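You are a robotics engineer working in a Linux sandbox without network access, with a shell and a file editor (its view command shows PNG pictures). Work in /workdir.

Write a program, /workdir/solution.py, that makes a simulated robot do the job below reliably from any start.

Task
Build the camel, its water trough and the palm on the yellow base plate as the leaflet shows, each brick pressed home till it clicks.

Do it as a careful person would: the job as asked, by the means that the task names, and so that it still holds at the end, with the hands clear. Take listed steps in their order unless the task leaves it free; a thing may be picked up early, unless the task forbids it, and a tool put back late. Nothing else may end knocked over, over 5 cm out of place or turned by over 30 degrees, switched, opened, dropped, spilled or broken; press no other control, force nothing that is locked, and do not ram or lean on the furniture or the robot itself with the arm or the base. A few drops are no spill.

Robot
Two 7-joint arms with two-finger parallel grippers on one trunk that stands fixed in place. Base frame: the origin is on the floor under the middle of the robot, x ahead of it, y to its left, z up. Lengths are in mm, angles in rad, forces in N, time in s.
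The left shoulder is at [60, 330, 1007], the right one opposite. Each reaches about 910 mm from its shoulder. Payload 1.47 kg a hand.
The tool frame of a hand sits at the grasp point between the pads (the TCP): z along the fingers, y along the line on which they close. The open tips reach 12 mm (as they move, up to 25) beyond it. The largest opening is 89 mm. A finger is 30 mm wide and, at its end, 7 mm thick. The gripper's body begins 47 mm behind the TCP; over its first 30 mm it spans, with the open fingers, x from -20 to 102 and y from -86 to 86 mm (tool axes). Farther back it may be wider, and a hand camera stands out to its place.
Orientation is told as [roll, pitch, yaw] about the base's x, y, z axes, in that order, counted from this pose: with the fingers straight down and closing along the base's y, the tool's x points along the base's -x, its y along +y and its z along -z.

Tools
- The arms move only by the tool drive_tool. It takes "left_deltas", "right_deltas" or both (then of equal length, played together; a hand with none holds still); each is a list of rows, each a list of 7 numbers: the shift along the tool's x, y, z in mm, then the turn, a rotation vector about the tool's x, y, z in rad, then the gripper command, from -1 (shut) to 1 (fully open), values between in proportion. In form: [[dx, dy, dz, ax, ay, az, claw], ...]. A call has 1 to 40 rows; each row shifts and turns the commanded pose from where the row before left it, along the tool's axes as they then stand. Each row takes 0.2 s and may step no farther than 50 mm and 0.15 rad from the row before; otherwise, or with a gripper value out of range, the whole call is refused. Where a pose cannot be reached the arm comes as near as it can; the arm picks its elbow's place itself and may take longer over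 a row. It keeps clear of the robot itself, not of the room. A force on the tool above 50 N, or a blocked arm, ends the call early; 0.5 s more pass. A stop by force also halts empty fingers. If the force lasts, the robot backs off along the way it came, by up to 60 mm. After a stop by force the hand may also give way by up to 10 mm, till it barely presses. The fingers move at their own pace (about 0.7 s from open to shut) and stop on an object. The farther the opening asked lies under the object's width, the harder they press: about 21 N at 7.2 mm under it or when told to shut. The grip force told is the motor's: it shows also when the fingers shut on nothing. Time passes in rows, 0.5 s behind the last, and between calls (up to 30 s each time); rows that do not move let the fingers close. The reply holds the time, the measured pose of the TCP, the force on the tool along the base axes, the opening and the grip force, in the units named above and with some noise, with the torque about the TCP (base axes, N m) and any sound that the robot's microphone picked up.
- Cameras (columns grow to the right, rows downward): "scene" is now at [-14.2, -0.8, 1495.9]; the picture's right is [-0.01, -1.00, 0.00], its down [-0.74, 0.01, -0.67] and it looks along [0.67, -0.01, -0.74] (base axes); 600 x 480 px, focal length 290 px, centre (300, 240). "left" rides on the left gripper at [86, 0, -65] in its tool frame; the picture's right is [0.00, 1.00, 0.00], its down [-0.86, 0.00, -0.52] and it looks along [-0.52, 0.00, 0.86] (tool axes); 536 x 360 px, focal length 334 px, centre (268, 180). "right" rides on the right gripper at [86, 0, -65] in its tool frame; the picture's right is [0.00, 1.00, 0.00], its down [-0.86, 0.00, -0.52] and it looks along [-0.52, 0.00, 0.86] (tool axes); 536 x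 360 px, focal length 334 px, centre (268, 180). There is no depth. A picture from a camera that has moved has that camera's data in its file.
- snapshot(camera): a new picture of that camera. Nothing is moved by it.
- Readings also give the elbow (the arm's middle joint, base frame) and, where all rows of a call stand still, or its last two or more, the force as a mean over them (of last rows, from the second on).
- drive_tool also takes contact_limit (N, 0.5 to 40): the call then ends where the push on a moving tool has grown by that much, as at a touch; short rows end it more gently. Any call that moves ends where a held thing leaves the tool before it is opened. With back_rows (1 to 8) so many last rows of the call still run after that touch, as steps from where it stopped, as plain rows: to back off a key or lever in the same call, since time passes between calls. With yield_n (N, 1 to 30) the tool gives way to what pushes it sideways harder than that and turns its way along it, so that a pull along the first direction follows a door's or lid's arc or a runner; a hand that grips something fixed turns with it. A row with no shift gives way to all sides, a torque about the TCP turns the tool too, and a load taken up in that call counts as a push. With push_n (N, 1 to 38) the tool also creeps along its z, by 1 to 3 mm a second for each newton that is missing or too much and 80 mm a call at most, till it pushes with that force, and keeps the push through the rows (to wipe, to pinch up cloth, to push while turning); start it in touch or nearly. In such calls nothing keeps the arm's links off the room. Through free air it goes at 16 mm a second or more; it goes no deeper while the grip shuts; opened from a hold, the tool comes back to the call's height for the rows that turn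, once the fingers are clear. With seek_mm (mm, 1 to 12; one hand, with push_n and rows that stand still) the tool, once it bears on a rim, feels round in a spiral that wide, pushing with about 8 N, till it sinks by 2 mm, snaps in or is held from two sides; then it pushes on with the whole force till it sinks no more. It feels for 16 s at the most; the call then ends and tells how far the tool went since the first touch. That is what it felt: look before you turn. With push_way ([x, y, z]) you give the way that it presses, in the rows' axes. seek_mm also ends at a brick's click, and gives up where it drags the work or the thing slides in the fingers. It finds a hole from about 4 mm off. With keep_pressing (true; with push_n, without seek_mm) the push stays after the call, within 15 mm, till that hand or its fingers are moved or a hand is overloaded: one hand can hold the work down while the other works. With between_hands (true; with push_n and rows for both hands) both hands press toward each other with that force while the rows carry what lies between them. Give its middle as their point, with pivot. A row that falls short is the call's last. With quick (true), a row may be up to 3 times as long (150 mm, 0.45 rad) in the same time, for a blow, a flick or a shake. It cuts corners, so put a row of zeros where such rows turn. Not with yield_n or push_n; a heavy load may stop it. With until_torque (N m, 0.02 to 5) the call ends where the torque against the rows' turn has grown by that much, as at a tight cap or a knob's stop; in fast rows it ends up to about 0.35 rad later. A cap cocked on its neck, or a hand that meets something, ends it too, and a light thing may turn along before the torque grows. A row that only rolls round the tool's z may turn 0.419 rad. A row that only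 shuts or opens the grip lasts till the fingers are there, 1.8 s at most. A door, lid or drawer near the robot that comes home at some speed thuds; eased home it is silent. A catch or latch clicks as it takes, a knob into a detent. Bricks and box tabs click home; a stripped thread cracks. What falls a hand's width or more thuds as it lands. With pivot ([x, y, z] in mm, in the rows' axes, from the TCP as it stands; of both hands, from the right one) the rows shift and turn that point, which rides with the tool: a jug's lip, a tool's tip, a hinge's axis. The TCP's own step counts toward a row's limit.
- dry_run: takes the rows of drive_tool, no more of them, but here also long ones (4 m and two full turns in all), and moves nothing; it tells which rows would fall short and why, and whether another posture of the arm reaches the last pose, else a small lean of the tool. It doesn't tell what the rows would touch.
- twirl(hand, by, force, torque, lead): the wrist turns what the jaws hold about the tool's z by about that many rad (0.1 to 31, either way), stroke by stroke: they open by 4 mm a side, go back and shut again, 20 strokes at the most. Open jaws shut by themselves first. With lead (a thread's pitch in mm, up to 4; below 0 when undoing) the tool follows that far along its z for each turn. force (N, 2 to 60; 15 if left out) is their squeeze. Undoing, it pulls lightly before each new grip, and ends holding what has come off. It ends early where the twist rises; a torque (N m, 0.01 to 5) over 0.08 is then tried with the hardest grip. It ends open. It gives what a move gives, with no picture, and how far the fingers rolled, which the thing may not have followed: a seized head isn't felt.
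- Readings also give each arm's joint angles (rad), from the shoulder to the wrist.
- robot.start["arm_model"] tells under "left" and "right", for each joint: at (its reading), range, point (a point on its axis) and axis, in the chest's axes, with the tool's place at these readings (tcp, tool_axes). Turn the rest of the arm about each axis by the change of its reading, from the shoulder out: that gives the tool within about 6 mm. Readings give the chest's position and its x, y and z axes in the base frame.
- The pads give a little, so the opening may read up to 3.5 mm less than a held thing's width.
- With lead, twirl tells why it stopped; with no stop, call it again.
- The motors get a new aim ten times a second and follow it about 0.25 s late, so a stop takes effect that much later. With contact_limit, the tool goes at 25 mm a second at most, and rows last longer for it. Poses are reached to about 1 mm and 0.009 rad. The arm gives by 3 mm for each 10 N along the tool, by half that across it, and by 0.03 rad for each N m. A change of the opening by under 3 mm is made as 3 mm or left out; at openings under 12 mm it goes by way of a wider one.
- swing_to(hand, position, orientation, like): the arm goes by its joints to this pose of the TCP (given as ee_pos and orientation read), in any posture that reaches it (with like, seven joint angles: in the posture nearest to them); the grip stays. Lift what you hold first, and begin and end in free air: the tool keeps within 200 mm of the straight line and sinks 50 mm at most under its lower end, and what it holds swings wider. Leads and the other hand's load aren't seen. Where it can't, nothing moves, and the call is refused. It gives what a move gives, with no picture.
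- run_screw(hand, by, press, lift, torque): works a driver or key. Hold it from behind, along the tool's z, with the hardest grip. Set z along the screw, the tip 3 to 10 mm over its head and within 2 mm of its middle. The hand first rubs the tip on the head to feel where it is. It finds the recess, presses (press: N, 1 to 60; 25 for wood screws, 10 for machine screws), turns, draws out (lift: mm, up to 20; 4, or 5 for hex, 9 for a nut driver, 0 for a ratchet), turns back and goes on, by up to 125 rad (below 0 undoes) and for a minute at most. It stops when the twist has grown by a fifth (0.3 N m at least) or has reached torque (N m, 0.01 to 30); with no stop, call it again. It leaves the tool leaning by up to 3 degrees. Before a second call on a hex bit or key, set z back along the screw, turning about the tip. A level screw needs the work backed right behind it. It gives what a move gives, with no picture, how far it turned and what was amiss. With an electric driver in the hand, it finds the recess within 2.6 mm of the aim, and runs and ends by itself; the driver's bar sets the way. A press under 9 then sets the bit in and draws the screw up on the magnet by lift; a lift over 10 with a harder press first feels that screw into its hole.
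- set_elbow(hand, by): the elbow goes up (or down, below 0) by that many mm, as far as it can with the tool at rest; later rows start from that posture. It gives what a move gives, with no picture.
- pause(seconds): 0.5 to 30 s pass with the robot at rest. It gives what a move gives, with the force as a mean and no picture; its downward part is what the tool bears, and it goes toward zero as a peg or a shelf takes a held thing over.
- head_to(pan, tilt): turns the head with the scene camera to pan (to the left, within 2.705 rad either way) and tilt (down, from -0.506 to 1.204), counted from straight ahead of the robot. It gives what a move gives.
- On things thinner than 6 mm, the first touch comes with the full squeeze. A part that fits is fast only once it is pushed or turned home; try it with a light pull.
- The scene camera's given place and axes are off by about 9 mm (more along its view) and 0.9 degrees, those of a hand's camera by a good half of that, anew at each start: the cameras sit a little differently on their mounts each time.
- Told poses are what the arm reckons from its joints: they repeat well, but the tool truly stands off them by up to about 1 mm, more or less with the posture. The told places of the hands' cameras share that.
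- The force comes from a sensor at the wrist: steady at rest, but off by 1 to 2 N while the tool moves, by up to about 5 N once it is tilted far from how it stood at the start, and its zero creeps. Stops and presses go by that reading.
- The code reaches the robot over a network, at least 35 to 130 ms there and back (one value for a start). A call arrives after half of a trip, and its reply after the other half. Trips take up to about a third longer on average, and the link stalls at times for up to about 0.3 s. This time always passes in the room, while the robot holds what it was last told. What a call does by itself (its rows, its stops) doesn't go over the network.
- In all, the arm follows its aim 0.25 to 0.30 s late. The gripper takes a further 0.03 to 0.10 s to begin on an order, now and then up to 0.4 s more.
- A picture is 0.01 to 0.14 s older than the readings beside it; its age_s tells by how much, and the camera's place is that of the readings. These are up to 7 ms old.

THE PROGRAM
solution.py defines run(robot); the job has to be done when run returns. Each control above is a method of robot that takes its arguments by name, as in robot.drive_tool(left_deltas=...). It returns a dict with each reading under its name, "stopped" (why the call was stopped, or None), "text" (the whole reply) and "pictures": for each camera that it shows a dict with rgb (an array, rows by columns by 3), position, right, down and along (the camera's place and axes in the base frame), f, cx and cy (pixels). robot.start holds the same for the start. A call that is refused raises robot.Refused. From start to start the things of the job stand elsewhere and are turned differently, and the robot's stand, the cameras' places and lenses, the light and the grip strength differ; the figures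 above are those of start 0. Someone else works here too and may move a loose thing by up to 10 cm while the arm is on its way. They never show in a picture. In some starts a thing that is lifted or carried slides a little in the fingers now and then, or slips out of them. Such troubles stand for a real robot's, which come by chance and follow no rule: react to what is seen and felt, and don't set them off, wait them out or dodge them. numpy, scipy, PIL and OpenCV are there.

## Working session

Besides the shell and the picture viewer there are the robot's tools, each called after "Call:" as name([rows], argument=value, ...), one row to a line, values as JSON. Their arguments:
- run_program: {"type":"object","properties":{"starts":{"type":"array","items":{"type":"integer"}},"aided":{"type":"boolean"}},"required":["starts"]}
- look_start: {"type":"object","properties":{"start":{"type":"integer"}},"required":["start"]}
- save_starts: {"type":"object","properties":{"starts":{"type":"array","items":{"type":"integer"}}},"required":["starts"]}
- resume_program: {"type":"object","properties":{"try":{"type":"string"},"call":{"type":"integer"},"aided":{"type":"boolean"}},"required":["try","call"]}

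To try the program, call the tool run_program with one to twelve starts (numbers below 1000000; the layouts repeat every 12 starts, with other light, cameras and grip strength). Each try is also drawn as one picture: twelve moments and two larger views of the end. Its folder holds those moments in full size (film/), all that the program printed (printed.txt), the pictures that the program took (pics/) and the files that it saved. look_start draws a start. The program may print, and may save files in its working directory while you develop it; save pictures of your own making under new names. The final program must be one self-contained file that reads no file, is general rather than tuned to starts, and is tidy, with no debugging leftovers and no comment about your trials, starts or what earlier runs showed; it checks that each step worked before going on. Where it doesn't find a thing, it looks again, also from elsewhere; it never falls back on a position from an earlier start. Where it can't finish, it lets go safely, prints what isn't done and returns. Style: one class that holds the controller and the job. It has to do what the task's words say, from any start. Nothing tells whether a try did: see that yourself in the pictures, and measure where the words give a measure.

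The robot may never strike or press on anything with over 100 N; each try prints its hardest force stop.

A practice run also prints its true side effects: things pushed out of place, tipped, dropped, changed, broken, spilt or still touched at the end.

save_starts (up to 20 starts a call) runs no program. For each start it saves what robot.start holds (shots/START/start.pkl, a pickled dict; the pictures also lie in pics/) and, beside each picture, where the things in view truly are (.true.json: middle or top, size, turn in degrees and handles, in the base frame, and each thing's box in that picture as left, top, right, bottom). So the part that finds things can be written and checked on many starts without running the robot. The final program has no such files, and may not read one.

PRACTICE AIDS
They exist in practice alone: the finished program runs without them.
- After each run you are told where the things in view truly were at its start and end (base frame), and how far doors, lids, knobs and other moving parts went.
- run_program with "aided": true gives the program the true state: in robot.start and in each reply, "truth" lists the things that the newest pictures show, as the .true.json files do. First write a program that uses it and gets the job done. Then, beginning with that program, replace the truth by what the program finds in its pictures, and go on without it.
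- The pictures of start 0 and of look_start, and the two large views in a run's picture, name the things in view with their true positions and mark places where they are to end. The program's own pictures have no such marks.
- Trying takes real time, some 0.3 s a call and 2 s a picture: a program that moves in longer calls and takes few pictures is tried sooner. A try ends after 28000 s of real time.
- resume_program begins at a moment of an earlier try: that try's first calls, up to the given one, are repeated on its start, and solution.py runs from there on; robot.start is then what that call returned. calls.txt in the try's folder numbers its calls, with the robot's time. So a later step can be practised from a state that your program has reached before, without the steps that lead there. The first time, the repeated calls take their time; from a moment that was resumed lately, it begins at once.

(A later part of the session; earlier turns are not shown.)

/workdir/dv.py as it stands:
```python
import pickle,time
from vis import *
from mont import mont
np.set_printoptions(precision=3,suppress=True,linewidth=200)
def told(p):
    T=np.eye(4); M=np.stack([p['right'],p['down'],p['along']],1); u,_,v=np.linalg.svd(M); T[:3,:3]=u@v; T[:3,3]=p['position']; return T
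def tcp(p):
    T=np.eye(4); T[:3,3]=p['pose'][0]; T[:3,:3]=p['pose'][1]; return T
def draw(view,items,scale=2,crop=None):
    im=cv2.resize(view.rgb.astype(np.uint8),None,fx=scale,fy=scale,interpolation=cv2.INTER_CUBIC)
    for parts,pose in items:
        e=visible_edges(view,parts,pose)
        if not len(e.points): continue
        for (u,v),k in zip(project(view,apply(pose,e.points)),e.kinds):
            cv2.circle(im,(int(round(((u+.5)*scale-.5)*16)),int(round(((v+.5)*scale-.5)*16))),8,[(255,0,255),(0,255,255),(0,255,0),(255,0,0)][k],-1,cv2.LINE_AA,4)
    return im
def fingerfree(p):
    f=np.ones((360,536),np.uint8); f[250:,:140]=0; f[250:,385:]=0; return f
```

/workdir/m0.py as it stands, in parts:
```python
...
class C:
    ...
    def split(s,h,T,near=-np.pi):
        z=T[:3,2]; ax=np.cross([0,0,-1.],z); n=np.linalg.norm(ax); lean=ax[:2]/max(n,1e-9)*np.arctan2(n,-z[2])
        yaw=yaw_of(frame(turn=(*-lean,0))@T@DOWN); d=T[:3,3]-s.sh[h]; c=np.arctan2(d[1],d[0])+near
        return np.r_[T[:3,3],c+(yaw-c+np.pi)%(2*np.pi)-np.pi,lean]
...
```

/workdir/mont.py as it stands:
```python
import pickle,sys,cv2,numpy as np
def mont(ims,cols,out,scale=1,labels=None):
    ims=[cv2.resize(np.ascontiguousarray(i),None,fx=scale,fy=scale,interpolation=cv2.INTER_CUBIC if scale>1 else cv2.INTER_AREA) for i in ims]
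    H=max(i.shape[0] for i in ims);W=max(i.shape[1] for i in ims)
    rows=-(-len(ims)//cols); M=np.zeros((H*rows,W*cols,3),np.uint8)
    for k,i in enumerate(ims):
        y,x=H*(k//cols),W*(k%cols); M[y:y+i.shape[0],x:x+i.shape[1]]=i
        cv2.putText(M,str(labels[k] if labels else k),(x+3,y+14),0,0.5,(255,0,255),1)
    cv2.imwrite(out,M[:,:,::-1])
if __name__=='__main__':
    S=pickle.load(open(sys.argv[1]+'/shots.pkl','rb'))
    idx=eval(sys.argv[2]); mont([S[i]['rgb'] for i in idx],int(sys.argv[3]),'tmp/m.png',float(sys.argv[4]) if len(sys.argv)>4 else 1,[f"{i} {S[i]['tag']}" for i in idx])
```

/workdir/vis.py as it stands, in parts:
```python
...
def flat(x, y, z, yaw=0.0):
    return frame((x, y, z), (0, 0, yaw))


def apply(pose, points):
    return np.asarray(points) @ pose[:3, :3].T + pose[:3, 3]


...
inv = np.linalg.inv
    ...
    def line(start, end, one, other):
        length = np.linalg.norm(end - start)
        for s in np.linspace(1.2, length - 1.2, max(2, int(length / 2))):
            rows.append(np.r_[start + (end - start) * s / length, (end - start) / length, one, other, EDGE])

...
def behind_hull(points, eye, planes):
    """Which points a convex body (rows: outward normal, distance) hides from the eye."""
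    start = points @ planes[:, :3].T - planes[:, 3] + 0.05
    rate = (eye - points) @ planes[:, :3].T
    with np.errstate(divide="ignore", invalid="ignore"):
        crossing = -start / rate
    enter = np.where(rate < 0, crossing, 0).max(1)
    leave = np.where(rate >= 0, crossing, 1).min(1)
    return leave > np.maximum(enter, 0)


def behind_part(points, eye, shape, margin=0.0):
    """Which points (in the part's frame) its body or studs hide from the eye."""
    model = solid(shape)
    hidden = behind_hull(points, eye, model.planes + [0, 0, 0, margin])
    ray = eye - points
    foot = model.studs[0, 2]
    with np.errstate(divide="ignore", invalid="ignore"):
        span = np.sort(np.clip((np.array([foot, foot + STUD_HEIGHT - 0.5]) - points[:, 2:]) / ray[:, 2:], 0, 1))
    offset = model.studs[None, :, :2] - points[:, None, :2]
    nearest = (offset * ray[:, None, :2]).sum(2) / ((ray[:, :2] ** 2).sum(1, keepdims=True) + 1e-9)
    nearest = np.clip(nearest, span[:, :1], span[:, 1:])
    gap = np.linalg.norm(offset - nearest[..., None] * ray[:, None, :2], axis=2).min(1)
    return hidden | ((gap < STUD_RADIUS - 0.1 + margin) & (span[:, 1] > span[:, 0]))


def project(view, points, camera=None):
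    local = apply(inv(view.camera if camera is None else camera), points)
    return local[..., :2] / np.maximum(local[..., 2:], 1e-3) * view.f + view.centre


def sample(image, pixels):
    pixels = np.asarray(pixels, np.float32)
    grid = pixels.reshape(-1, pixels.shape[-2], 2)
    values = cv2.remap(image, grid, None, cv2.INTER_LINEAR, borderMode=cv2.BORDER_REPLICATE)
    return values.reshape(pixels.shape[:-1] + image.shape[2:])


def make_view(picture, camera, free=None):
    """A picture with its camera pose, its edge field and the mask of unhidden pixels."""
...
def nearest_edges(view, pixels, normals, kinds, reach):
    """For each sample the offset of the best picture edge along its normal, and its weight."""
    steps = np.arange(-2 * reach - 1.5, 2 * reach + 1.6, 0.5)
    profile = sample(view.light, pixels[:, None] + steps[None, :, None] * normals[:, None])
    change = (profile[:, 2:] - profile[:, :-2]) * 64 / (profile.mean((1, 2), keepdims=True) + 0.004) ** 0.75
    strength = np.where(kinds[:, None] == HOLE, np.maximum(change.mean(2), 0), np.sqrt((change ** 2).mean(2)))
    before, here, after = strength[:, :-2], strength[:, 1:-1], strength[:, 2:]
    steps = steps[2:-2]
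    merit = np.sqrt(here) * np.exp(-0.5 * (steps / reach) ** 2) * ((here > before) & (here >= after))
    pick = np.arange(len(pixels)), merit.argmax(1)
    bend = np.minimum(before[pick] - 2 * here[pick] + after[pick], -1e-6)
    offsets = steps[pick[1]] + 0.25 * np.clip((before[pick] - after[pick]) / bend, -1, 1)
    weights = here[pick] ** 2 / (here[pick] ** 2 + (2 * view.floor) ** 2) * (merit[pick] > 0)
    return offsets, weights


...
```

View /workdir/tmp/m.png

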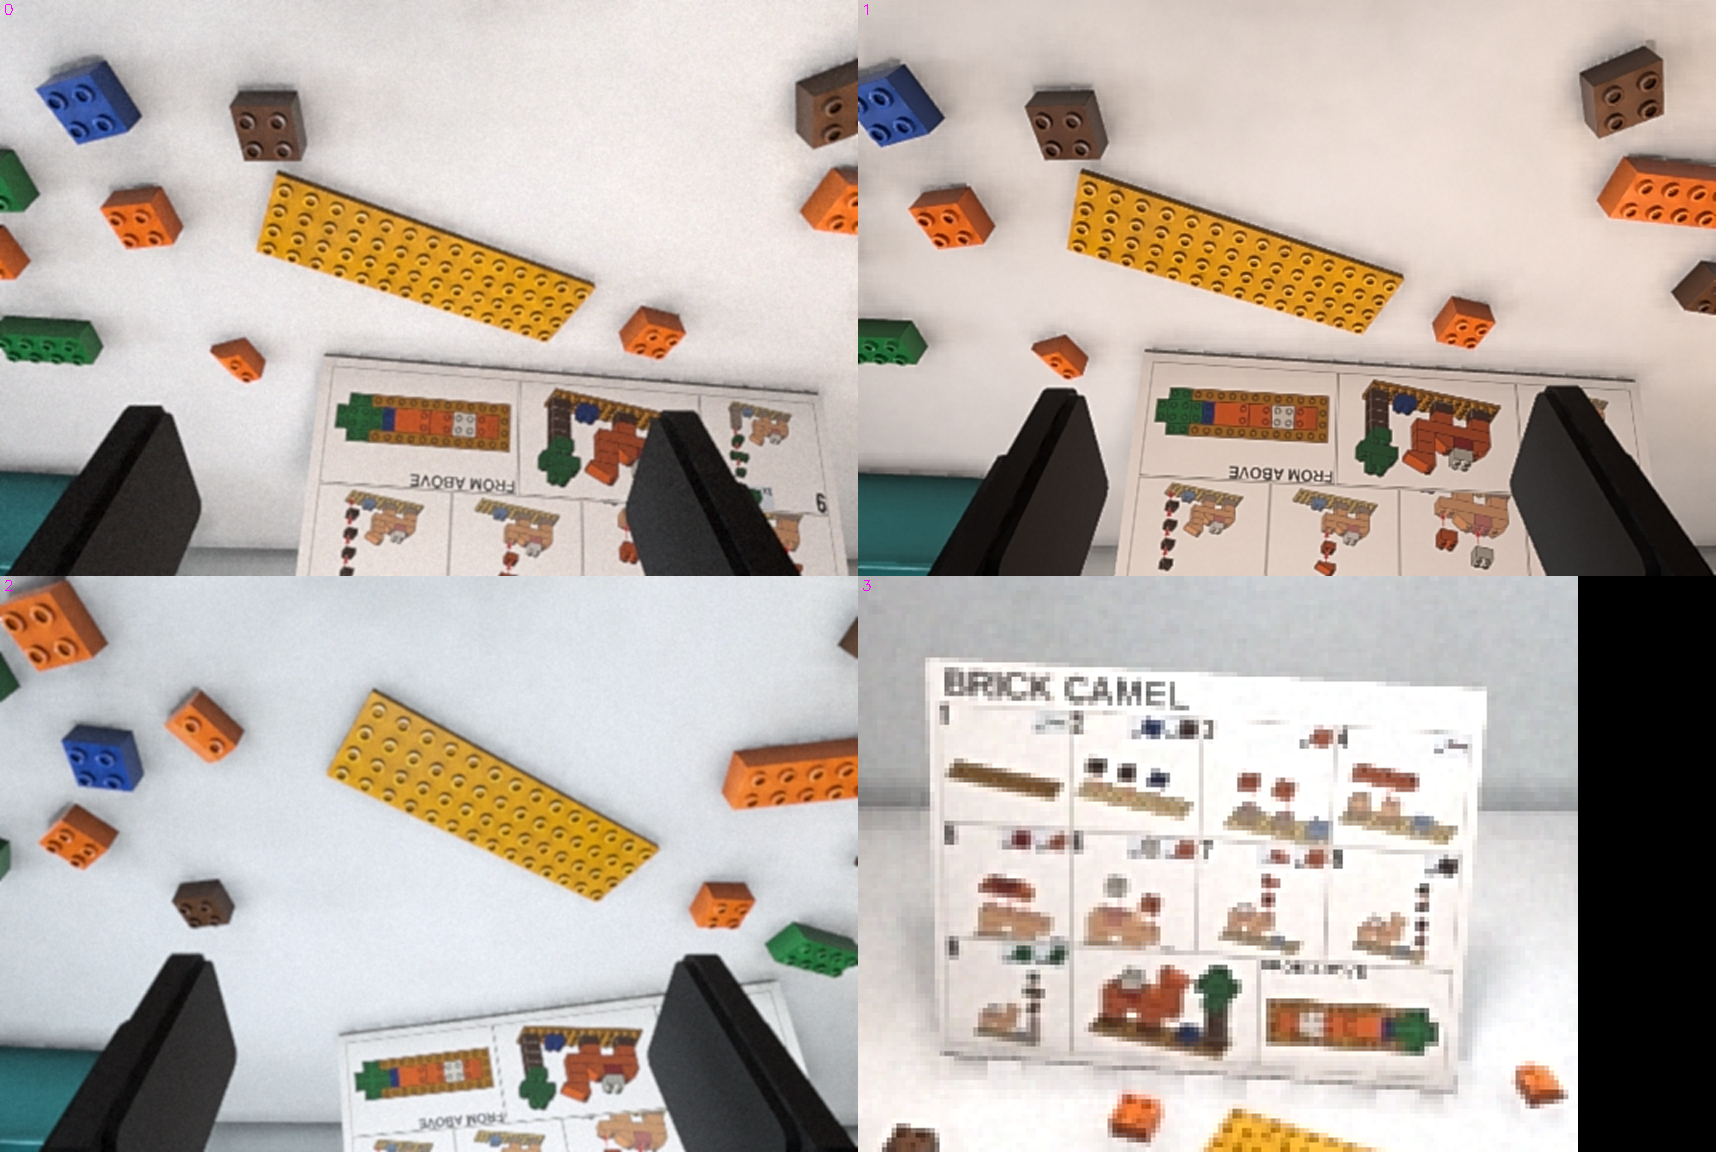

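```bash
cd /workdir && cat > t4.py <<'E'
from dv import *
from scipy.optimize import least_squares
S,M=pickle.load(open('runs/008_start0/shots.pkl','rb'))
V=[make_view(S[k],told(S[k])@M[S[k]['cam']]) for k in (3,10,9,2)]; sc=make_view(S[0],told(S[0]))
def ground(v,uv,z):
    d=v.camera[:3,:3]@np.r_[(np.array(uv)-v.centre)/v.f,1]; return v.camera[:3,3]+d*(z-v.camera[2,3])/d[2]
a=ground(V[0],np.array([325,353])/1.6,740); b=ground(V[0],np.array([817,390])/1.6,740); print(a,b,np.linalg.norm(a-b))
a2=ground(V[1],np.array([1145-858,350])/1.6,740); b2=ground(V[1],np.array([1635-858,380])/1.6,740); print(a2,b2,np.linalg.norm(a2-b2))
yaw=np.arctan2(*(b-a)[[1,0]])-np.pi/2; L=flat(*(a+b)/2,yaw); print(L[:3,3],np.degrees(yaw))
# scene corners
px=np.array([[926-858,658-576],[1487-858,688-576],[1455-858,1090-576],[940-858,1056-576]])/4.8+[200,110]-.5
def res(x):
    w,h,ln=x[3:]; P=np.array([[h*np.sin(ln),w/2,h*np.cos(ln)],[h*np.sin(ln),-w/2,h*np.cos(ln)],[0,-w/2,0],[0,w/2,0]])
    return (project(sc,apply(L@flat(x[0],x[1],0,x[2]),P))-px).ravel()
r=least_squares(res,[0,0,0,400,290,.35]); print(r.x,r.fun)
ims=[]
for ln in (0.25,0.3,0.35):
  for v in (V[0],V[2],sc):
    u,s=np.meshgrid(np.arange(230,-230,-1.),np.arange(330,-20,-1.))
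    P=np.dstack([s*np.sin(ln),u,s*np.cos(ln)]); ims.append(sample(v.rgb,project(v,apply(L,P.reshape(-1,3))).reshape(*u.shape,2)).astype(np.uint8))
mont(ims,3,'tmp/m.png',1.2)
E
python3 t4.py
```

```text
[ 799.262 -104.69   740.   ] [841.535 311.822 740.   ] 418.65207183935024
[795.245 -96.868 740.   ] [832.355 315.397 740.   ] 413.9320690243315
[820.398 103.566 740.   ] -5.795263956403955
[ 11.437  12.466  -0.004 423.542 304.586   0.517] [-0.013  0.236 -0.04  -0.234  0.041  0.211  0.016 -0.212]
```

View /workdir/tmp/m.png

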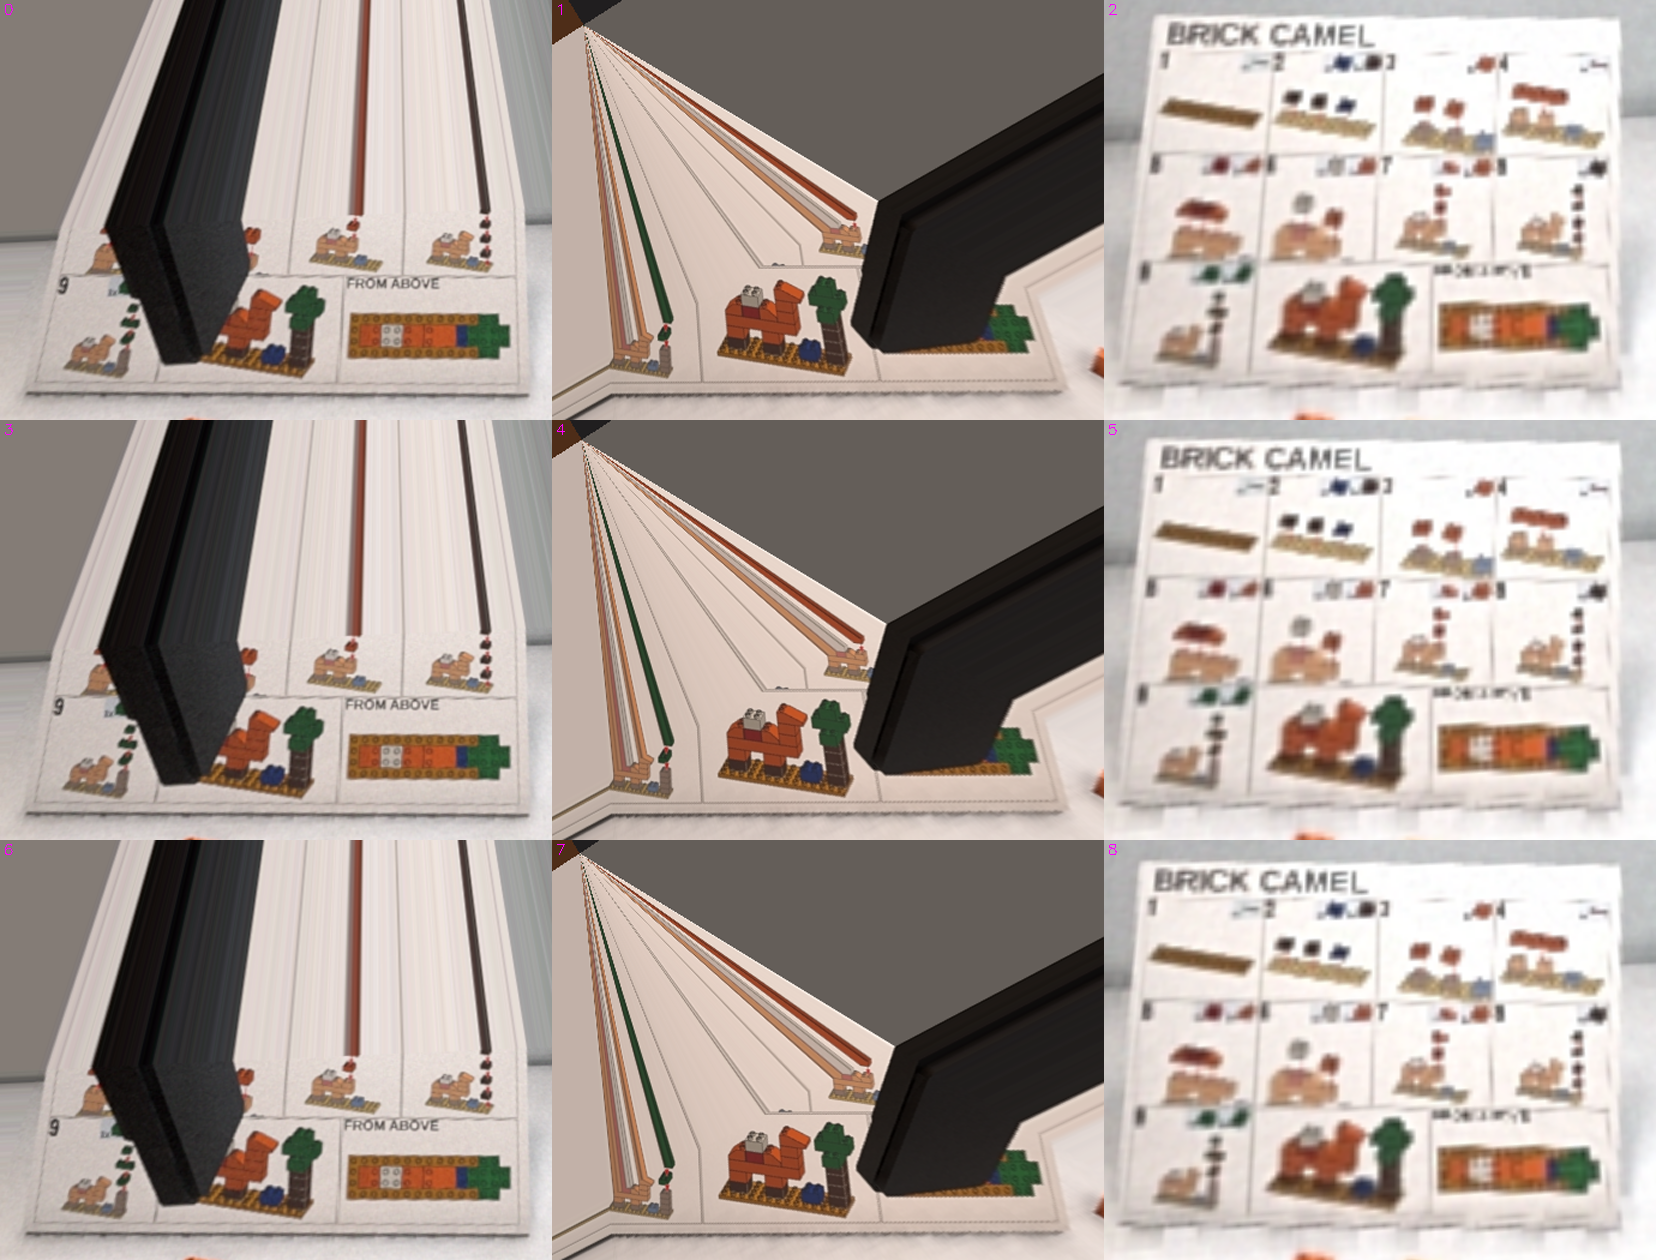

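```bash
cd /workdir && cat >> t4.py <<'E'
ims=[]; ln=np.radians(30)
for v,LL in ((V[0],L),(sc,L@flat(11.4,12.5,0))):
    u,s=np.meshgrid(np.arange(230,-230,-.5),np.arange(330,-20,-.5))
    P=np.dstack([s*np.sin(ln),u,s*np.cos(ln)]); im=sample(v.rgb,project(v,apply(LL,P.reshape(-1,3))).reshape(*u.shape,2)).astype(np.uint8).copy()
    for uu in (210,202,101,0,-50,-101,-202,-210): cv2.line(im,(int((230-uu)*2),0),(int((230-uu)*2),700),(0,200,255),1) if 1 else 0
    for ss in (0,8,94,180,266,297): cv2.line(im,(0,int((330-ss)*2)),(920,int((330-ss)*2)),(0,200,255),1)
    ims.append(im)
mont(ims,2,'tmp/m.png',1)
E
python3 t4.py
```

```text
[ 799.262 -104.69   740.   ] [841.535 311.822 740.   ] 418.65207183935024
[795.245 -96.868 740.   ] [832.355 315.397 740.   ] 413.9320690243315
[820.398 103.566 740.   ] -5.795263956403955
[ 11.437  12.466  -0.004 423.542 304.586   0.517] [-0.013  0.236 -0.04  -0.234  0.041  0.211  0.016 -0.212]
```

View /workdir/tmp/m.png

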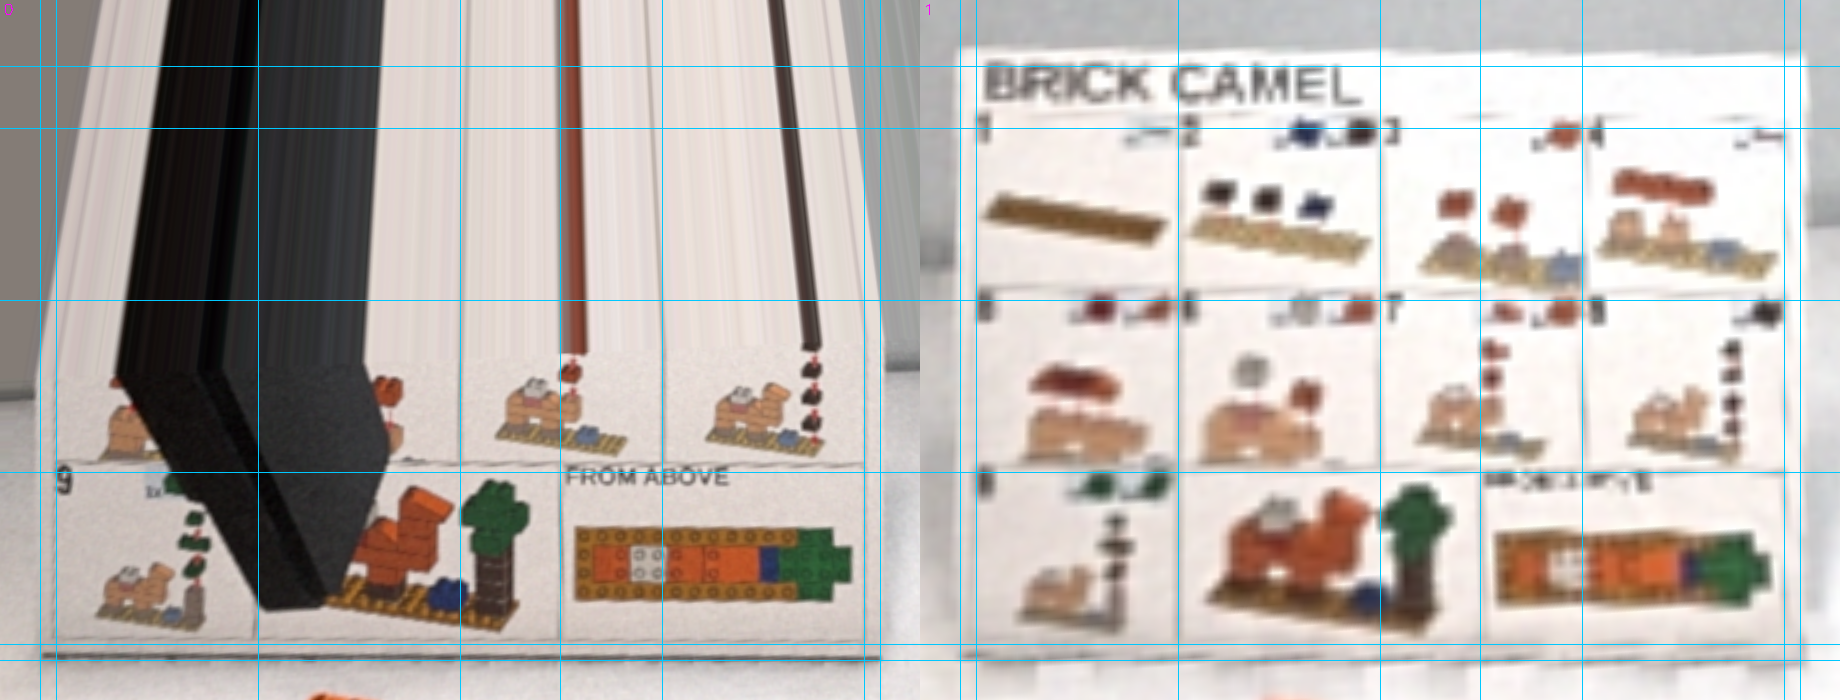

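```bash
cd /workdir
cat > a_vis.py <<'E'
"""Builds the brick camel, its water trough and the palm on the yellow base plate.

Everything is found by fitting edge models of the parts to camera pictures. Lengths are in mm,
poses are 4x4 matrices in the base frame unless said otherwise.
"""
from itertools import product
from types import SimpleNamespace

import cv2
import numpy as np
from numpy.linalg import inv, norm
from scipy.optimize import least_squares
from scipy.spatial import ConvexHull
from scipy.spatial.transform import Rotation

PITCH, HEIGHT, PLATE_HEIGHT, LIP = 16.0, 19.2, 6.4, 4.8
STUD_HEIGHT, STUD_RADIUS, HOLE_RADIUS, PLAY = 4.2, 4.7, 2.9, 0.2
EDGE, HOLE, RIM, FOOT = range(4)
SAME, UP = np.eye(4), np.array([0.0, 0.0, 1.0])


# ---------------------------------------------------------------- geometry

def frame(position=(0, 0, 0), turn=(0, 0, 0)):
    """A pose from a position and a rotation vector."""
    pose = np.eye(4)
    pose[:3, :3] = Rotation.from_rotvec(np.array(turn, float)).as_matrix()
    pose[:3, 3] = position
    return pose


def flat(x, y, z, yaw=0.0):
    c, s = np.cos(yaw), np.sin(yaw)
    return np.array([[c, -s, 0, x], [s, c, 0, y], [0, 0, 1, z], [0, 0, 0, 1.0]])


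def raised(pose, height):
    return flat(0, 0, height) @ pose


def apply(pose, points):
    return np.asarray(points) @ pose[:3, :3].T + pose[:3, 3]


def turn_of(pose):
    return Rotation.from_matrix(pose[:3, :3]).as_rotvec()


def yaw_of(pose):
    return np.arctan2(pose[1, 0], pose[0, 0])


def wrapped(angle):
    return (angle + np.pi) % (2 * np.pi) - np.pi


def apart(one, other):
    """The level distance between two poses."""
    return norm(one[:2, 3] - other[:2, 3])


def prism(outline, half_width, studs=(), marks=()):
    """The model of an x-z outline drawn out along y, with its studs and marks (start, end, face)."""
    outline, studs = np.array(outline, float), np.reshape(studs, (-1, 3))
    sides = np.roll(outline, -1, 0) - outline
    normals = np.c_[sides[:, 1], np.zeros(len(sides)), -sides[:, 0]] / norm(sides, axis=1, keepdims=True)
    rings = [np.insert(outline, 1, y, axis=1) for y in (-half_width, half_width)]
    flanks = np.array([[0, -1.0, 0], [0, 1.0, 0]])
    lines = [(np.array(start), np.array(end), normals[face], normals[face]) for start, end, face in marks]
    for i in range(len(outline)):
        lines.append((rings[0][i], rings[1][i], normals[i - 1], normals[i]))
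        lines += [(ring[i], ring[(i + 1) % len(ring)], normals[i], flank) for ring, flank in zip(rings, flanks)]
    rows = []
    for start, end, one, other in lines:
        length = norm(end - start)
        along = (end - start) / length
        rows += [np.r_[start + along * s, along, one, other, EDGE]
                 for s in np.linspace(1.2, length - 1.2, max(2, int(length / 2)))]
    for stud, angle in product(studs, np.arange(12) * np.pi / 6):
        out = np.array([np.cos(angle), np.sin(angle), 0])
        along = np.cross(UP, out)
        rows += [np.r_[stud + out * HOLE_RADIUS + UP * STUD_HEIGHT, along, UP, UP, HOLE],
                 np.r_[stud + out * STUD_RADIUS + UP * (STUD_HEIGHT - 0.3), along, UP, UP, RIM],
                 np.r_[stud + out * STUD_RADIUS, along, out, out, FOOT]]
    rows = np.array(rows)
    planes = np.vstack([np.c_[normals, (normals * rings[0]).sum(1)], np.c_[flanks, [half_width] * 2]])
    outer = np.vstack(rings + [rows[rows[:, 12] == RIM, :3] + 0.3 * UP])
    outer = outer[ConvexHull(outer).vertices]
    bounds = np.c_[planes[:, :3], (outer @ planes[:, :3].T).max(0)]
    return SimpleNamespace(corners=np.vstack(rings), outer=outer, planes=planes, bounds=bounds, studs=studs,
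                           half=np.array([outline[:, 0].max(), half_width]), points=rows[:, :3],
                           tangents=rows[:, 3:6], one=rows[:, 6:9], other=rows[:, 9:12], kinds=rows[:, 12])


def brick_model(along, across, height=HEIGHT, sloped=False):
    """A brick with its origin in the middle of its underside; a slope falls towards +x."""
    a = along * PITCH / 2 - PLAY
    outline = [(-a, 0), (a, 0), (a, height), (-a, height)]
    if sloped:
        outline[2:3] = [(a, LIP), (PITCH - a - PLAY, height)]
    studs = [((i + 0.5 - along / 2) * PITCH, (j + 0.5 - across / 2) * PITCH, height)
             for i in range(1 if sloped else along) for j in range(across)]
    return prism(outline, across * PITCH / 2 - PLAY, studs)


def leaflet_model():
    """The leaflet's tent with the panel lines on its front; the origin is mid-front on the table."""
    up = np.array([np.sin(np.pi / 6), 0, np.cos(np.pi / 6)])
    lines = [(202, s, -202, s) for s in (11, 98, 184, 271)] + [(y, 11, y, 271) for y in (202, 101, -202)]
    lines += [(0, 98, 0, 271), (-101, 98, -101, 271), (-50, 11, -50, 98)]
    marks = [(up * s + (0, y, 0), up * t + (0, v, 0), 2) for y, s, v, t in lines]
    return prism([(0, 0), (606 * up[0], 0), 303 * up[::2]], 210, marks=marks)


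MODELS = {"plate": brick_model(14, 4, PLATE_HEIGHT), "2x2": brick_model(2, 2), "2x4": brick_model(4, 2),
          "2x8": brick_model(8, 2), "2x2 sloped": brick_model(2, 2, sloped=True),
          "2x3 sloped": brick_model(3, 2, sloped=True), "leaflet": leaflet_model()}


def behind_hull(points, eye, planes):
    """Which points a convex body (rows: outward normal, distance) hides from the eye."""
    start = points @ planes[:, :3].T - planes[:, 3] + 0.05
    rate = (eye - points) @ planes[:, :3].T
    with np.errstate(divide="ignore", invalid="ignore"):
        crossing = -start / rate
    enter = np.where(rate < 0, crossing, 0).max(1)
    leave = np.where(rate >= 0, crossing, 1).min(1)
    return leave > np.maximum(enter, 0)


def behind_part(points, eye, shape, margin):
    """Which points (in the part's frame) its body or studs hide from the eye."""
    model = MODELS[shape]
    hidden = behind_hull(points, eye, model.planes + [0, 0, 0, margin])
    if not len(model.studs):
        return hidden
    ray = eye - points
    levels = model.studs[0, 2] + np.array([0, STUD_HEIGHT - 0.5])
    with np.errstate(divide="ignore", invalid="ignore"):
        span = np.sort(np.clip((levels - points[:, 2:]) / ray[:, 2:], 0, 1))
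    offset = model.studs[None, :, :2] - points[:, None, :2]
    nearest = (offset * ray[:, None, :2]).sum(2) / ((ray[:, :2] ** 2).sum(1, keepdims=True) + 1e-9)
    nearest = np.clip(nearest, span[:, :1], span[:, 1:])
    gap = norm(offset - nearest[..., None] * ray[:, None, :2], axis=2).min(1)
    return hidden | ((gap < STUD_RADIUS - 0.1 + margin) & (span[:, 1] > span[:, 0]))


# ---------------------------------------------------------------- pictures

def make_view(picture, mount=SAME):
    """A picture with its camera pose, its field of edge directions and a mask of usable pixels."""
    axes = np.stack([picture["right"], picture["down"], picture["along"]], 1)
    camera = frame(picture["position"], Rotation.from_matrix(axes).as_rotvec()) @ mount
    rgb = picture["rgb"].astype(np.float32)
    smooth = cv2.GaussianBlur(np.sqrt(rgb + 8) * 16, (0, 0), 0.7)
    gx, gy = (cv2.Sobel(smooth, -1, i, 1 - i, scale=1 / 8) for i in (1, 0))
    xx, yy, xy = (cv2.GaussianBlur(t.mean(2), (0, 0), 0.6) for t in (gx * gx, gy * gy, gx * gy))
    unclipped = (xx + yy)[rgb.min(2) <= max(249, np.percentile(rgb.min(2), 10))]
    floor = np.clip(3 * np.sqrt(np.percentile(unclipped, 40)), 1.5, 4.5)
    free = np.zeros(rgb.shape[:2], np.uint8)
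    free[3:-3, 3:-3] = 1
    return SimpleNamespace(rgb=rgb, light=cv2.GaussianBlur((rgb / 255) ** 2, (0, 0), 0.7), floor=floor,
                           field=np.dstack([xx - yy, 2 * xy]) / (xx + yy + floor ** 2)[..., None], free=free,
                           camera=camera, f=picture["f"], centre=np.array([picture["cx"], picture["cy"]]) - 0.5)


def project(view, points, camera=None):
    local = apply(inv(view.camera if camera is None else camera), points)
    return local[..., :2] / np.maximum(local[..., 2:], 1e-3) * view.f + view.centre


def ground(view, pixels, height):
    """Where the rays through the pixels meet a level plane."""
    rays = np.insert((np.asarray(pixels) - view.centre) / view.f, 2, 1, axis=-1) @ view.camera[:3, :3].T
    return view.camera[:3, 3] + rays * (height - view.camera[2, 3]) / np.minimum(rays[..., 2:], -1e-3)


def sample(image, pixels):
    pixels = np.asarray(pixels, np.float32)
    if not pixels.size:
        return np.zeros(pixels.shape[:-1] + image.shape[2:])
    grid = pixels.reshape(-1, pixels.shape[-2], 2)
    values = cv2.remap(image, grid, None, cv2.INTER_LINEAR, borderMode=cv2.BORDER_REPLICATE)
    return values.reshape(pixels.shape[:-1] + image.shape[2:])


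def disc(radius):
    size = 2 * int(round(radius)) + 1
    return cv2.getStructuringElement(cv2.MORPH_ELLIPSE, (size, size))


def shadow(view, points):
    """The pixels that the hull of the points covers."""
    local = apply(inv(view.camera), points)
    front, back = local[local[:, 2] > 5], local[local[:, 2] <= 5]
    mask = np.zeros(view.free.shape, np.uint8)
    if len(front):
        cuts = [p + (q - p) * (p[2] - 5) / (p[2] - q[2]) for p, q in product(front, back)]
        pixels = project(view, np.vstack([front, *cuts]), SAME)
        cv2.fillConvexPoly(mask, cv2.convexHull(np.round(pixels).astype(np.int32)), 1)
    return mask > 0


def silhouette(view, shape, place):
    return shadow(view, apply(place, MODELS[shape].outer))


def visible_edges(view, parts, pose, screens=(), kinds=(EDGE, HOLE, RIM, FOOT)):
    """The edge samples of an assembly (a list of shape, place) that the view can show, in its frame."""
    eye = inv(pose) @ view.camera
    found = []
    for shape, place in parts:
        model = MODELS[shape]
        ray = apply(inv(place), eye[:3, 3]) - model.points
        ray /= norm(ray, axis=1, keepdims=True)
        facing = np.maximum((ray * model.one).sum(1), (ray * model.other).sum(1))
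        keep = (facing > np.where(model.kinds == FOOT, 0.2, 0.05)) & np.isin(model.kinds, kinds)
        found.append(np.c_[apply(place, model.points), model.tangents @ place[:3, :3].T, model.kinds][keep])
    found = np.vstack(found)
    found = found[sample(view.free, project(view, found[:, :3], eye)) > 0]
    blockers = [(*part, 0.0) for part in parts] + [(shape, inv(pose) @ place, 1.0) for shape, place in screens]
    for shape, place, margin in blockers:
        back = inv(place)
        found = found[~behind_part(apply(back, found[:, :3]), apply(back, eye[:3, 3]), shape, margin)]
    return SimpleNamespace(points=found[:, :3], tangents=found[:, 3:6], kinds=found[:, 6])


def edge_pixels(view, edges, eye):
    """The pixels of edge samples and their normals (outward for stud rings)."""
    pixels = project(view, edges.points, eye)
    along = project(view, edges.points + 0.1 * edges.tangents, eye) - pixels
    along /= norm(along, axis=1, keepdims=True) + 1e-9
    return pixels, np.c_[-along[:, 1], along[:, 0]]


def support(field, pixels, normals):
    """How well the picture agrees with each edge sample: 1 is a clear edge of the same direction."""
    doubled = np.c_[normals[:, 0] ** 2 - normals[:, 1] ** 2, 2 * normals[:, 0] * normals[:, 1]]
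    return (sample(field, pixels) * doubled).sum(-1)


def nearest_edges(view, pixels, normals, kinds, reach):
    """For each sample the offset of the best picture edge along its normal, and its weight."""
    steps = np.arange(-2 * reach - 1.5, 2 * reach + 1.6, 0.5)
    profile = sample(view.light, pixels[:, None] + steps[None, :, None] * normals[:, None])
    change = (profile[:, 2:] - profile[:, :-2]) * 64 / (profile.mean((1, 2), keepdims=True) + 0.004) ** 0.75
    strength = np.where(kinds[:, None] == HOLE, np.maximum(change.mean(2), 0), np.sqrt((change ** 2).mean(2)))
    before, here, after = strength[:, :-2], strength[:, 1:-1], strength[:, 2:]
    steps = steps[2:-2]
    merit = np.sqrt(here) * np.exp(-0.5 * (steps / reach) ** 2) * ((here > before) & (here >= after))
    pick = np.arange(len(pixels)), merit.argmax(1)
    bend = np.minimum(before[pick] - 2 * here[pick] + after[pick], -1e-6)
    offsets = steps[pick[1]] + 0.25 * np.clip((before[pick] - after[pick]) / bend, -1, 1)
    return offsets, here[pick] ** 2 / (here[pick] ** 2 + (2 * view.floor) ** 2) * (merit[pick] > 0)


def refine(view, parts, pose, spread, screens=(), reaches=(3, 3, 2, 2, 1.5, 1.2, 1.2)):
    """The assembly's pose after an edge fit; spread is its freedom along and about its own axes."""
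    edges = visible_edges(view, parts, pose, screens, (EDGE, HOLE))
    if len(edges.points) < 10:
        return pose
    freedoms = np.diag(np.array(spread, float))[np.array(spread) > 0]
    values, unit = np.zeros(len(freedoms)), np.eye(len(freedoms))

    def moved(by):
        return pose @ frame(*np.split(by @ freedoms, 2))

    for reach in reaches:
        pixels, normals = edge_pixels(view, edges, inv(moved(values)) @ view.camera)
        offsets, weights = nearest_edges(view, pixels, normals, edges.kinds, reach)
        nudged = [project(view, apply(moved(values + 1e-3 * way), edges.points)) for way in unit]
        slopes = np.stack([((other - pixels) * normals).sum(1) * 1e3 for other in nudged], 1)
        step = np.zeros(len(values))
        for _ in range(5):
            trust = weights / (1 + ((offsets - slopes @ step) / (0.4 * reach)) ** 2)
            step = np.linalg.solve(slopes.T @ (slopes * trust[:, None]) + unit, slopes.T @ (trust * offsets) - values)
        values = values + step
    return moved(values)


def quality(view, parts, pose, screens=()):
    """The mean edge support of an assembly at a pose: about 0.8 where it is, under 0.3 where it isn't."""
    edges = visible_edges(view, parts, pose, screens)
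    if len(edges.points) < 20:
        return 0.0
    return support(view.field, *edge_pixels(view, edges, inv(pose) @ view.camera)).mean()


def search(view, parts, starts, radius, screens=(), coarse=1.5):
    """The best pose near one of the start poses, shifted in its own x-y plane on a grid of coarse pixels."""
    step = coarse * norm(view.camera[:3, 3] - starts[0][:3, 3]) / view.f
    field = cv2.GaussianBlur(view.field, (0, 0), 0.6 * coarse)
    line = np.arange(-int(radius / step), int(radius / step) + 1) * step
    shifts = np.array([(x, y, 0) for x in line for y in line])
    best, top = starts[0], -1.0
    for start in starts:
        edges = visible_edges(view, parts, start, screens)
        if len(edges.points) < 20:
            continue
        some = np.random.default_rng(0).permutation(len(edges.points))[:400]
        edges = SimpleNamespace(points=edges.points[some], tangents=edges.tangents[some])
        eye = inv(start) @ view.camera
        normals = edge_pixels(view, edges, eye)[1]
        scores = support(field, project(view, edges.points + shifts[:, None], eye), normals).mean(1)
        if scores.max() > top:
            best, top = start @ frame(shifts[scores.argmax()]), scores.max()
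    return best


def turned(pose, degrees):
    return [pose @ flat(0, 0, 0, np.radians(angle)) for angle in degrees]


def locate(view, parts, starts, radius, screens=(), coarse=1.5):
    """Search and refine the pose of an assembly that rests on the table; gives the pose and its quality."""
    pose = search(view, parts, starts, radius, screens, coarse)
    pose = refine(view, parts, pose, (3, 3, 0, 0, 0, 0.08), screens)
    return pose, quality(view, parts, pose, screens)


def balanced(view, mask):
    """The picture's light as a share of that of the bare table, which fills most of the mask."""
    light = view.light[mask]
    light = light[light.min(1) >= np.median(light.min(1))]
    return view.light / np.median(light, 0)


def tint(light):
    """Strength of colour, and hue from 0 (red) to 1 (yellow) for the warm ones; glare changes neither."""
    red, green, blue = np.moveaxis(light, -1, 0)
    return light.max(-1) - light.min(-1), (green - blue) / np.maximum(red - blue, 1e-3)
E
cat > t5.py <<'E'
import pickle,time,sys
from a_vis import *
from mont import mont
np.set_printoptions(precision=2,suppress=True,linewidth=200)
def pr(T): return np.r_[T[:3,3],np.degrees(Rotation.from_matrix(T[:3,:3]).as_euler('xyz'))].round(1)
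def draw(view,items,scale=2):
    im=cv2.resize(view.rgb.astype(np.uint8),None,fx=scale,fy=scale,interpolation=cv2.INTER_CUBIC)
    for parts,pose in items:
        e=visible_edges(view,parts,pose)
        for (u,v),k in zip(project(view,apply(pose,e.points)),e.kinds):
            cv2.circle(im,(int(round(((u+.5)*scale-.5)*16)),int(round(((v+.5)*scale-.5)*16))),8,[(255,0,255),(0,255,255),(0,255,0),(255,0,0)][int(k)],-1,cv2.LINE_AA,4)
    return im
DOWN=frame(turn=(0,np.pi,0))
def tip(w): return np.interp(w,[0,16,32,48,64,82.8,88.7],[24.5,25.1,24.9,23.3,20.2,14.7,12.4])
def hview(p,mount):
    v=make_view(p,mount); w=p['width']; v.tool=p['tool']
    for sg in(-1,1):
        P=np.array([(x,sg*y,z) for x in(-16,16) for y,z in((w/2-1,tip(w)+1),(w/2+9,tip(w)+1),(w/2-1,-40),(w/2+45,-40))])
        v.free[shadow(v,apply(p['tool'],P))]=0
    return v
if __name__=='__main__':
    ims=[]
    for i in range(12):
        S,M=pickle.load(open(f'runs/008_start{i}/shots.pkl','rb'))
        v=make_view(S[0]); t=time.time(); lf=[('leaflet',SAME)]
        L,q=locate(v,lf,turned(flat(850,40,740),range(-30,31,3)),200,coarse=2)
        h=hview(S[3],M['right']); L2,q2=locate(h,lf,turned(L,np.arange(-3,3.1,.5)),35,coarse=2)
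        h3=hview(S[10],M['left']); L3,q3=locate(h3,lf,turned(L,np.arange(-3,3.1,.5)),35,coarse=2)
        print(i,pr(L),round(q,2),pr(L2),round(q2,2),pr(L3),round(q3,2),round(time.time()-t,1),v.floor,h.floor)
        ims.append(draw(v,[(lf,L)],2)[200:500,380:800])
    mont(ims,4,'tmp/m.png',1)
E
python3 t5.py
```

```text
0 [833.7 113.9 740.    0.    0.   -7. ] 0.45 [822.6 102.9 740.    0.    0.   -7.1] 0.71 [811.4 111.1 740.    0.    0.   -5.2] 0.8 5.2 3.0836086 2.3688185
1 [867.2  21.1 740.    0.    0.   -1.7] 0.51 [871.4  25.8 740.    0.    0.   -0.9] 0.85 [868.7  23.  740.    0.    0.   -1.4] 0.8 3.3 3.3308263 1.5
2 [881.5  67.6 740.    0.    0.   -4.7] 0.52 [893.   69.6 740.    0.    0.   -3.7] 0.83 [893.4  69.8 740.    0.    0.   -3.5] 0.81 4.1 2.509766 1.5
3 [998.6 -36.1 740.    0.    0.   -4.6] 0.54 [968.  -50.1 740.    0.    0.   -4.6] 0.77 [979.2 -56.8 740.    0.    0.   -3. ] 0.68 2.5 1.561544 1.6003344
4 [967.2  10.5 740.    0.    0.   -0.2] 0.53 [966.6 -14.1 740.    0.    0.    1.7] 0.83 [970.9  -6.8 740.    0.    0.    0.4] 0.76 1.9 2.287048 2.1671855
5 [900.5 -99.7 740.    0.    0.   12.5] 0.42 [865.8 -82.8 740.    0.    0.   17.8] 0.74 [867.2 -87.9 740.    0.    0.   18.7] 0.71 3.9 3.120747 1.7882757
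6 [910.2 101.9 740.    0.    0.   13.6] 0.6 [928.5  91.5 740.    0.    0.   13.7] 0.67 [917.5  84.5 740.    0.    0.   15.2] 0.66 3.6 1.5762665 1.8615936
7 [901.4  31.4 740.    0.    0.   12.3] 0.47 [897.1  35.2 740.    0.    0.   14.8] 0.74 [899.4  36.4 740.    0.    0.   13.3] 0.7 2.5 2.3275392 1.5
8 [800.9 136.3 740.    0.    0.   -4.2] 0.52 [835.3 133.9 740.    0.    0.   -4.2] 0.57 [828.2 138.5 740.    0.    0.   -2.4] 0.76 4.4 2.3805552 1.9886751
9 [934.3  97.8 740.    0.    0.   -8.2] 0.41 [898.9  92.4 740.    0.    0.   -9.2] 0.8 [901.7  84.8 740.    0.    0.   -9.3] 0.66 2.3 3.156538 1.5
10 [940.3  38.5 740.    0.    0.  -12.1] 0.36 [903.3  34.1 740.    0.    0.  -12.3] 0.34 [910.2  52.  740.    0.    0.   -7.6] 0.24 2.5 2.9101949 1.7134218
11 [1013.9  109.7  740.     0.     0.     4. ] 0.46 [980.1 104.9 740.    0.    0.   -0.2] 0.83 [981.  104.6 740.    0.    0.    4.5] 0.59 4.2 2.1563618 1.5
```

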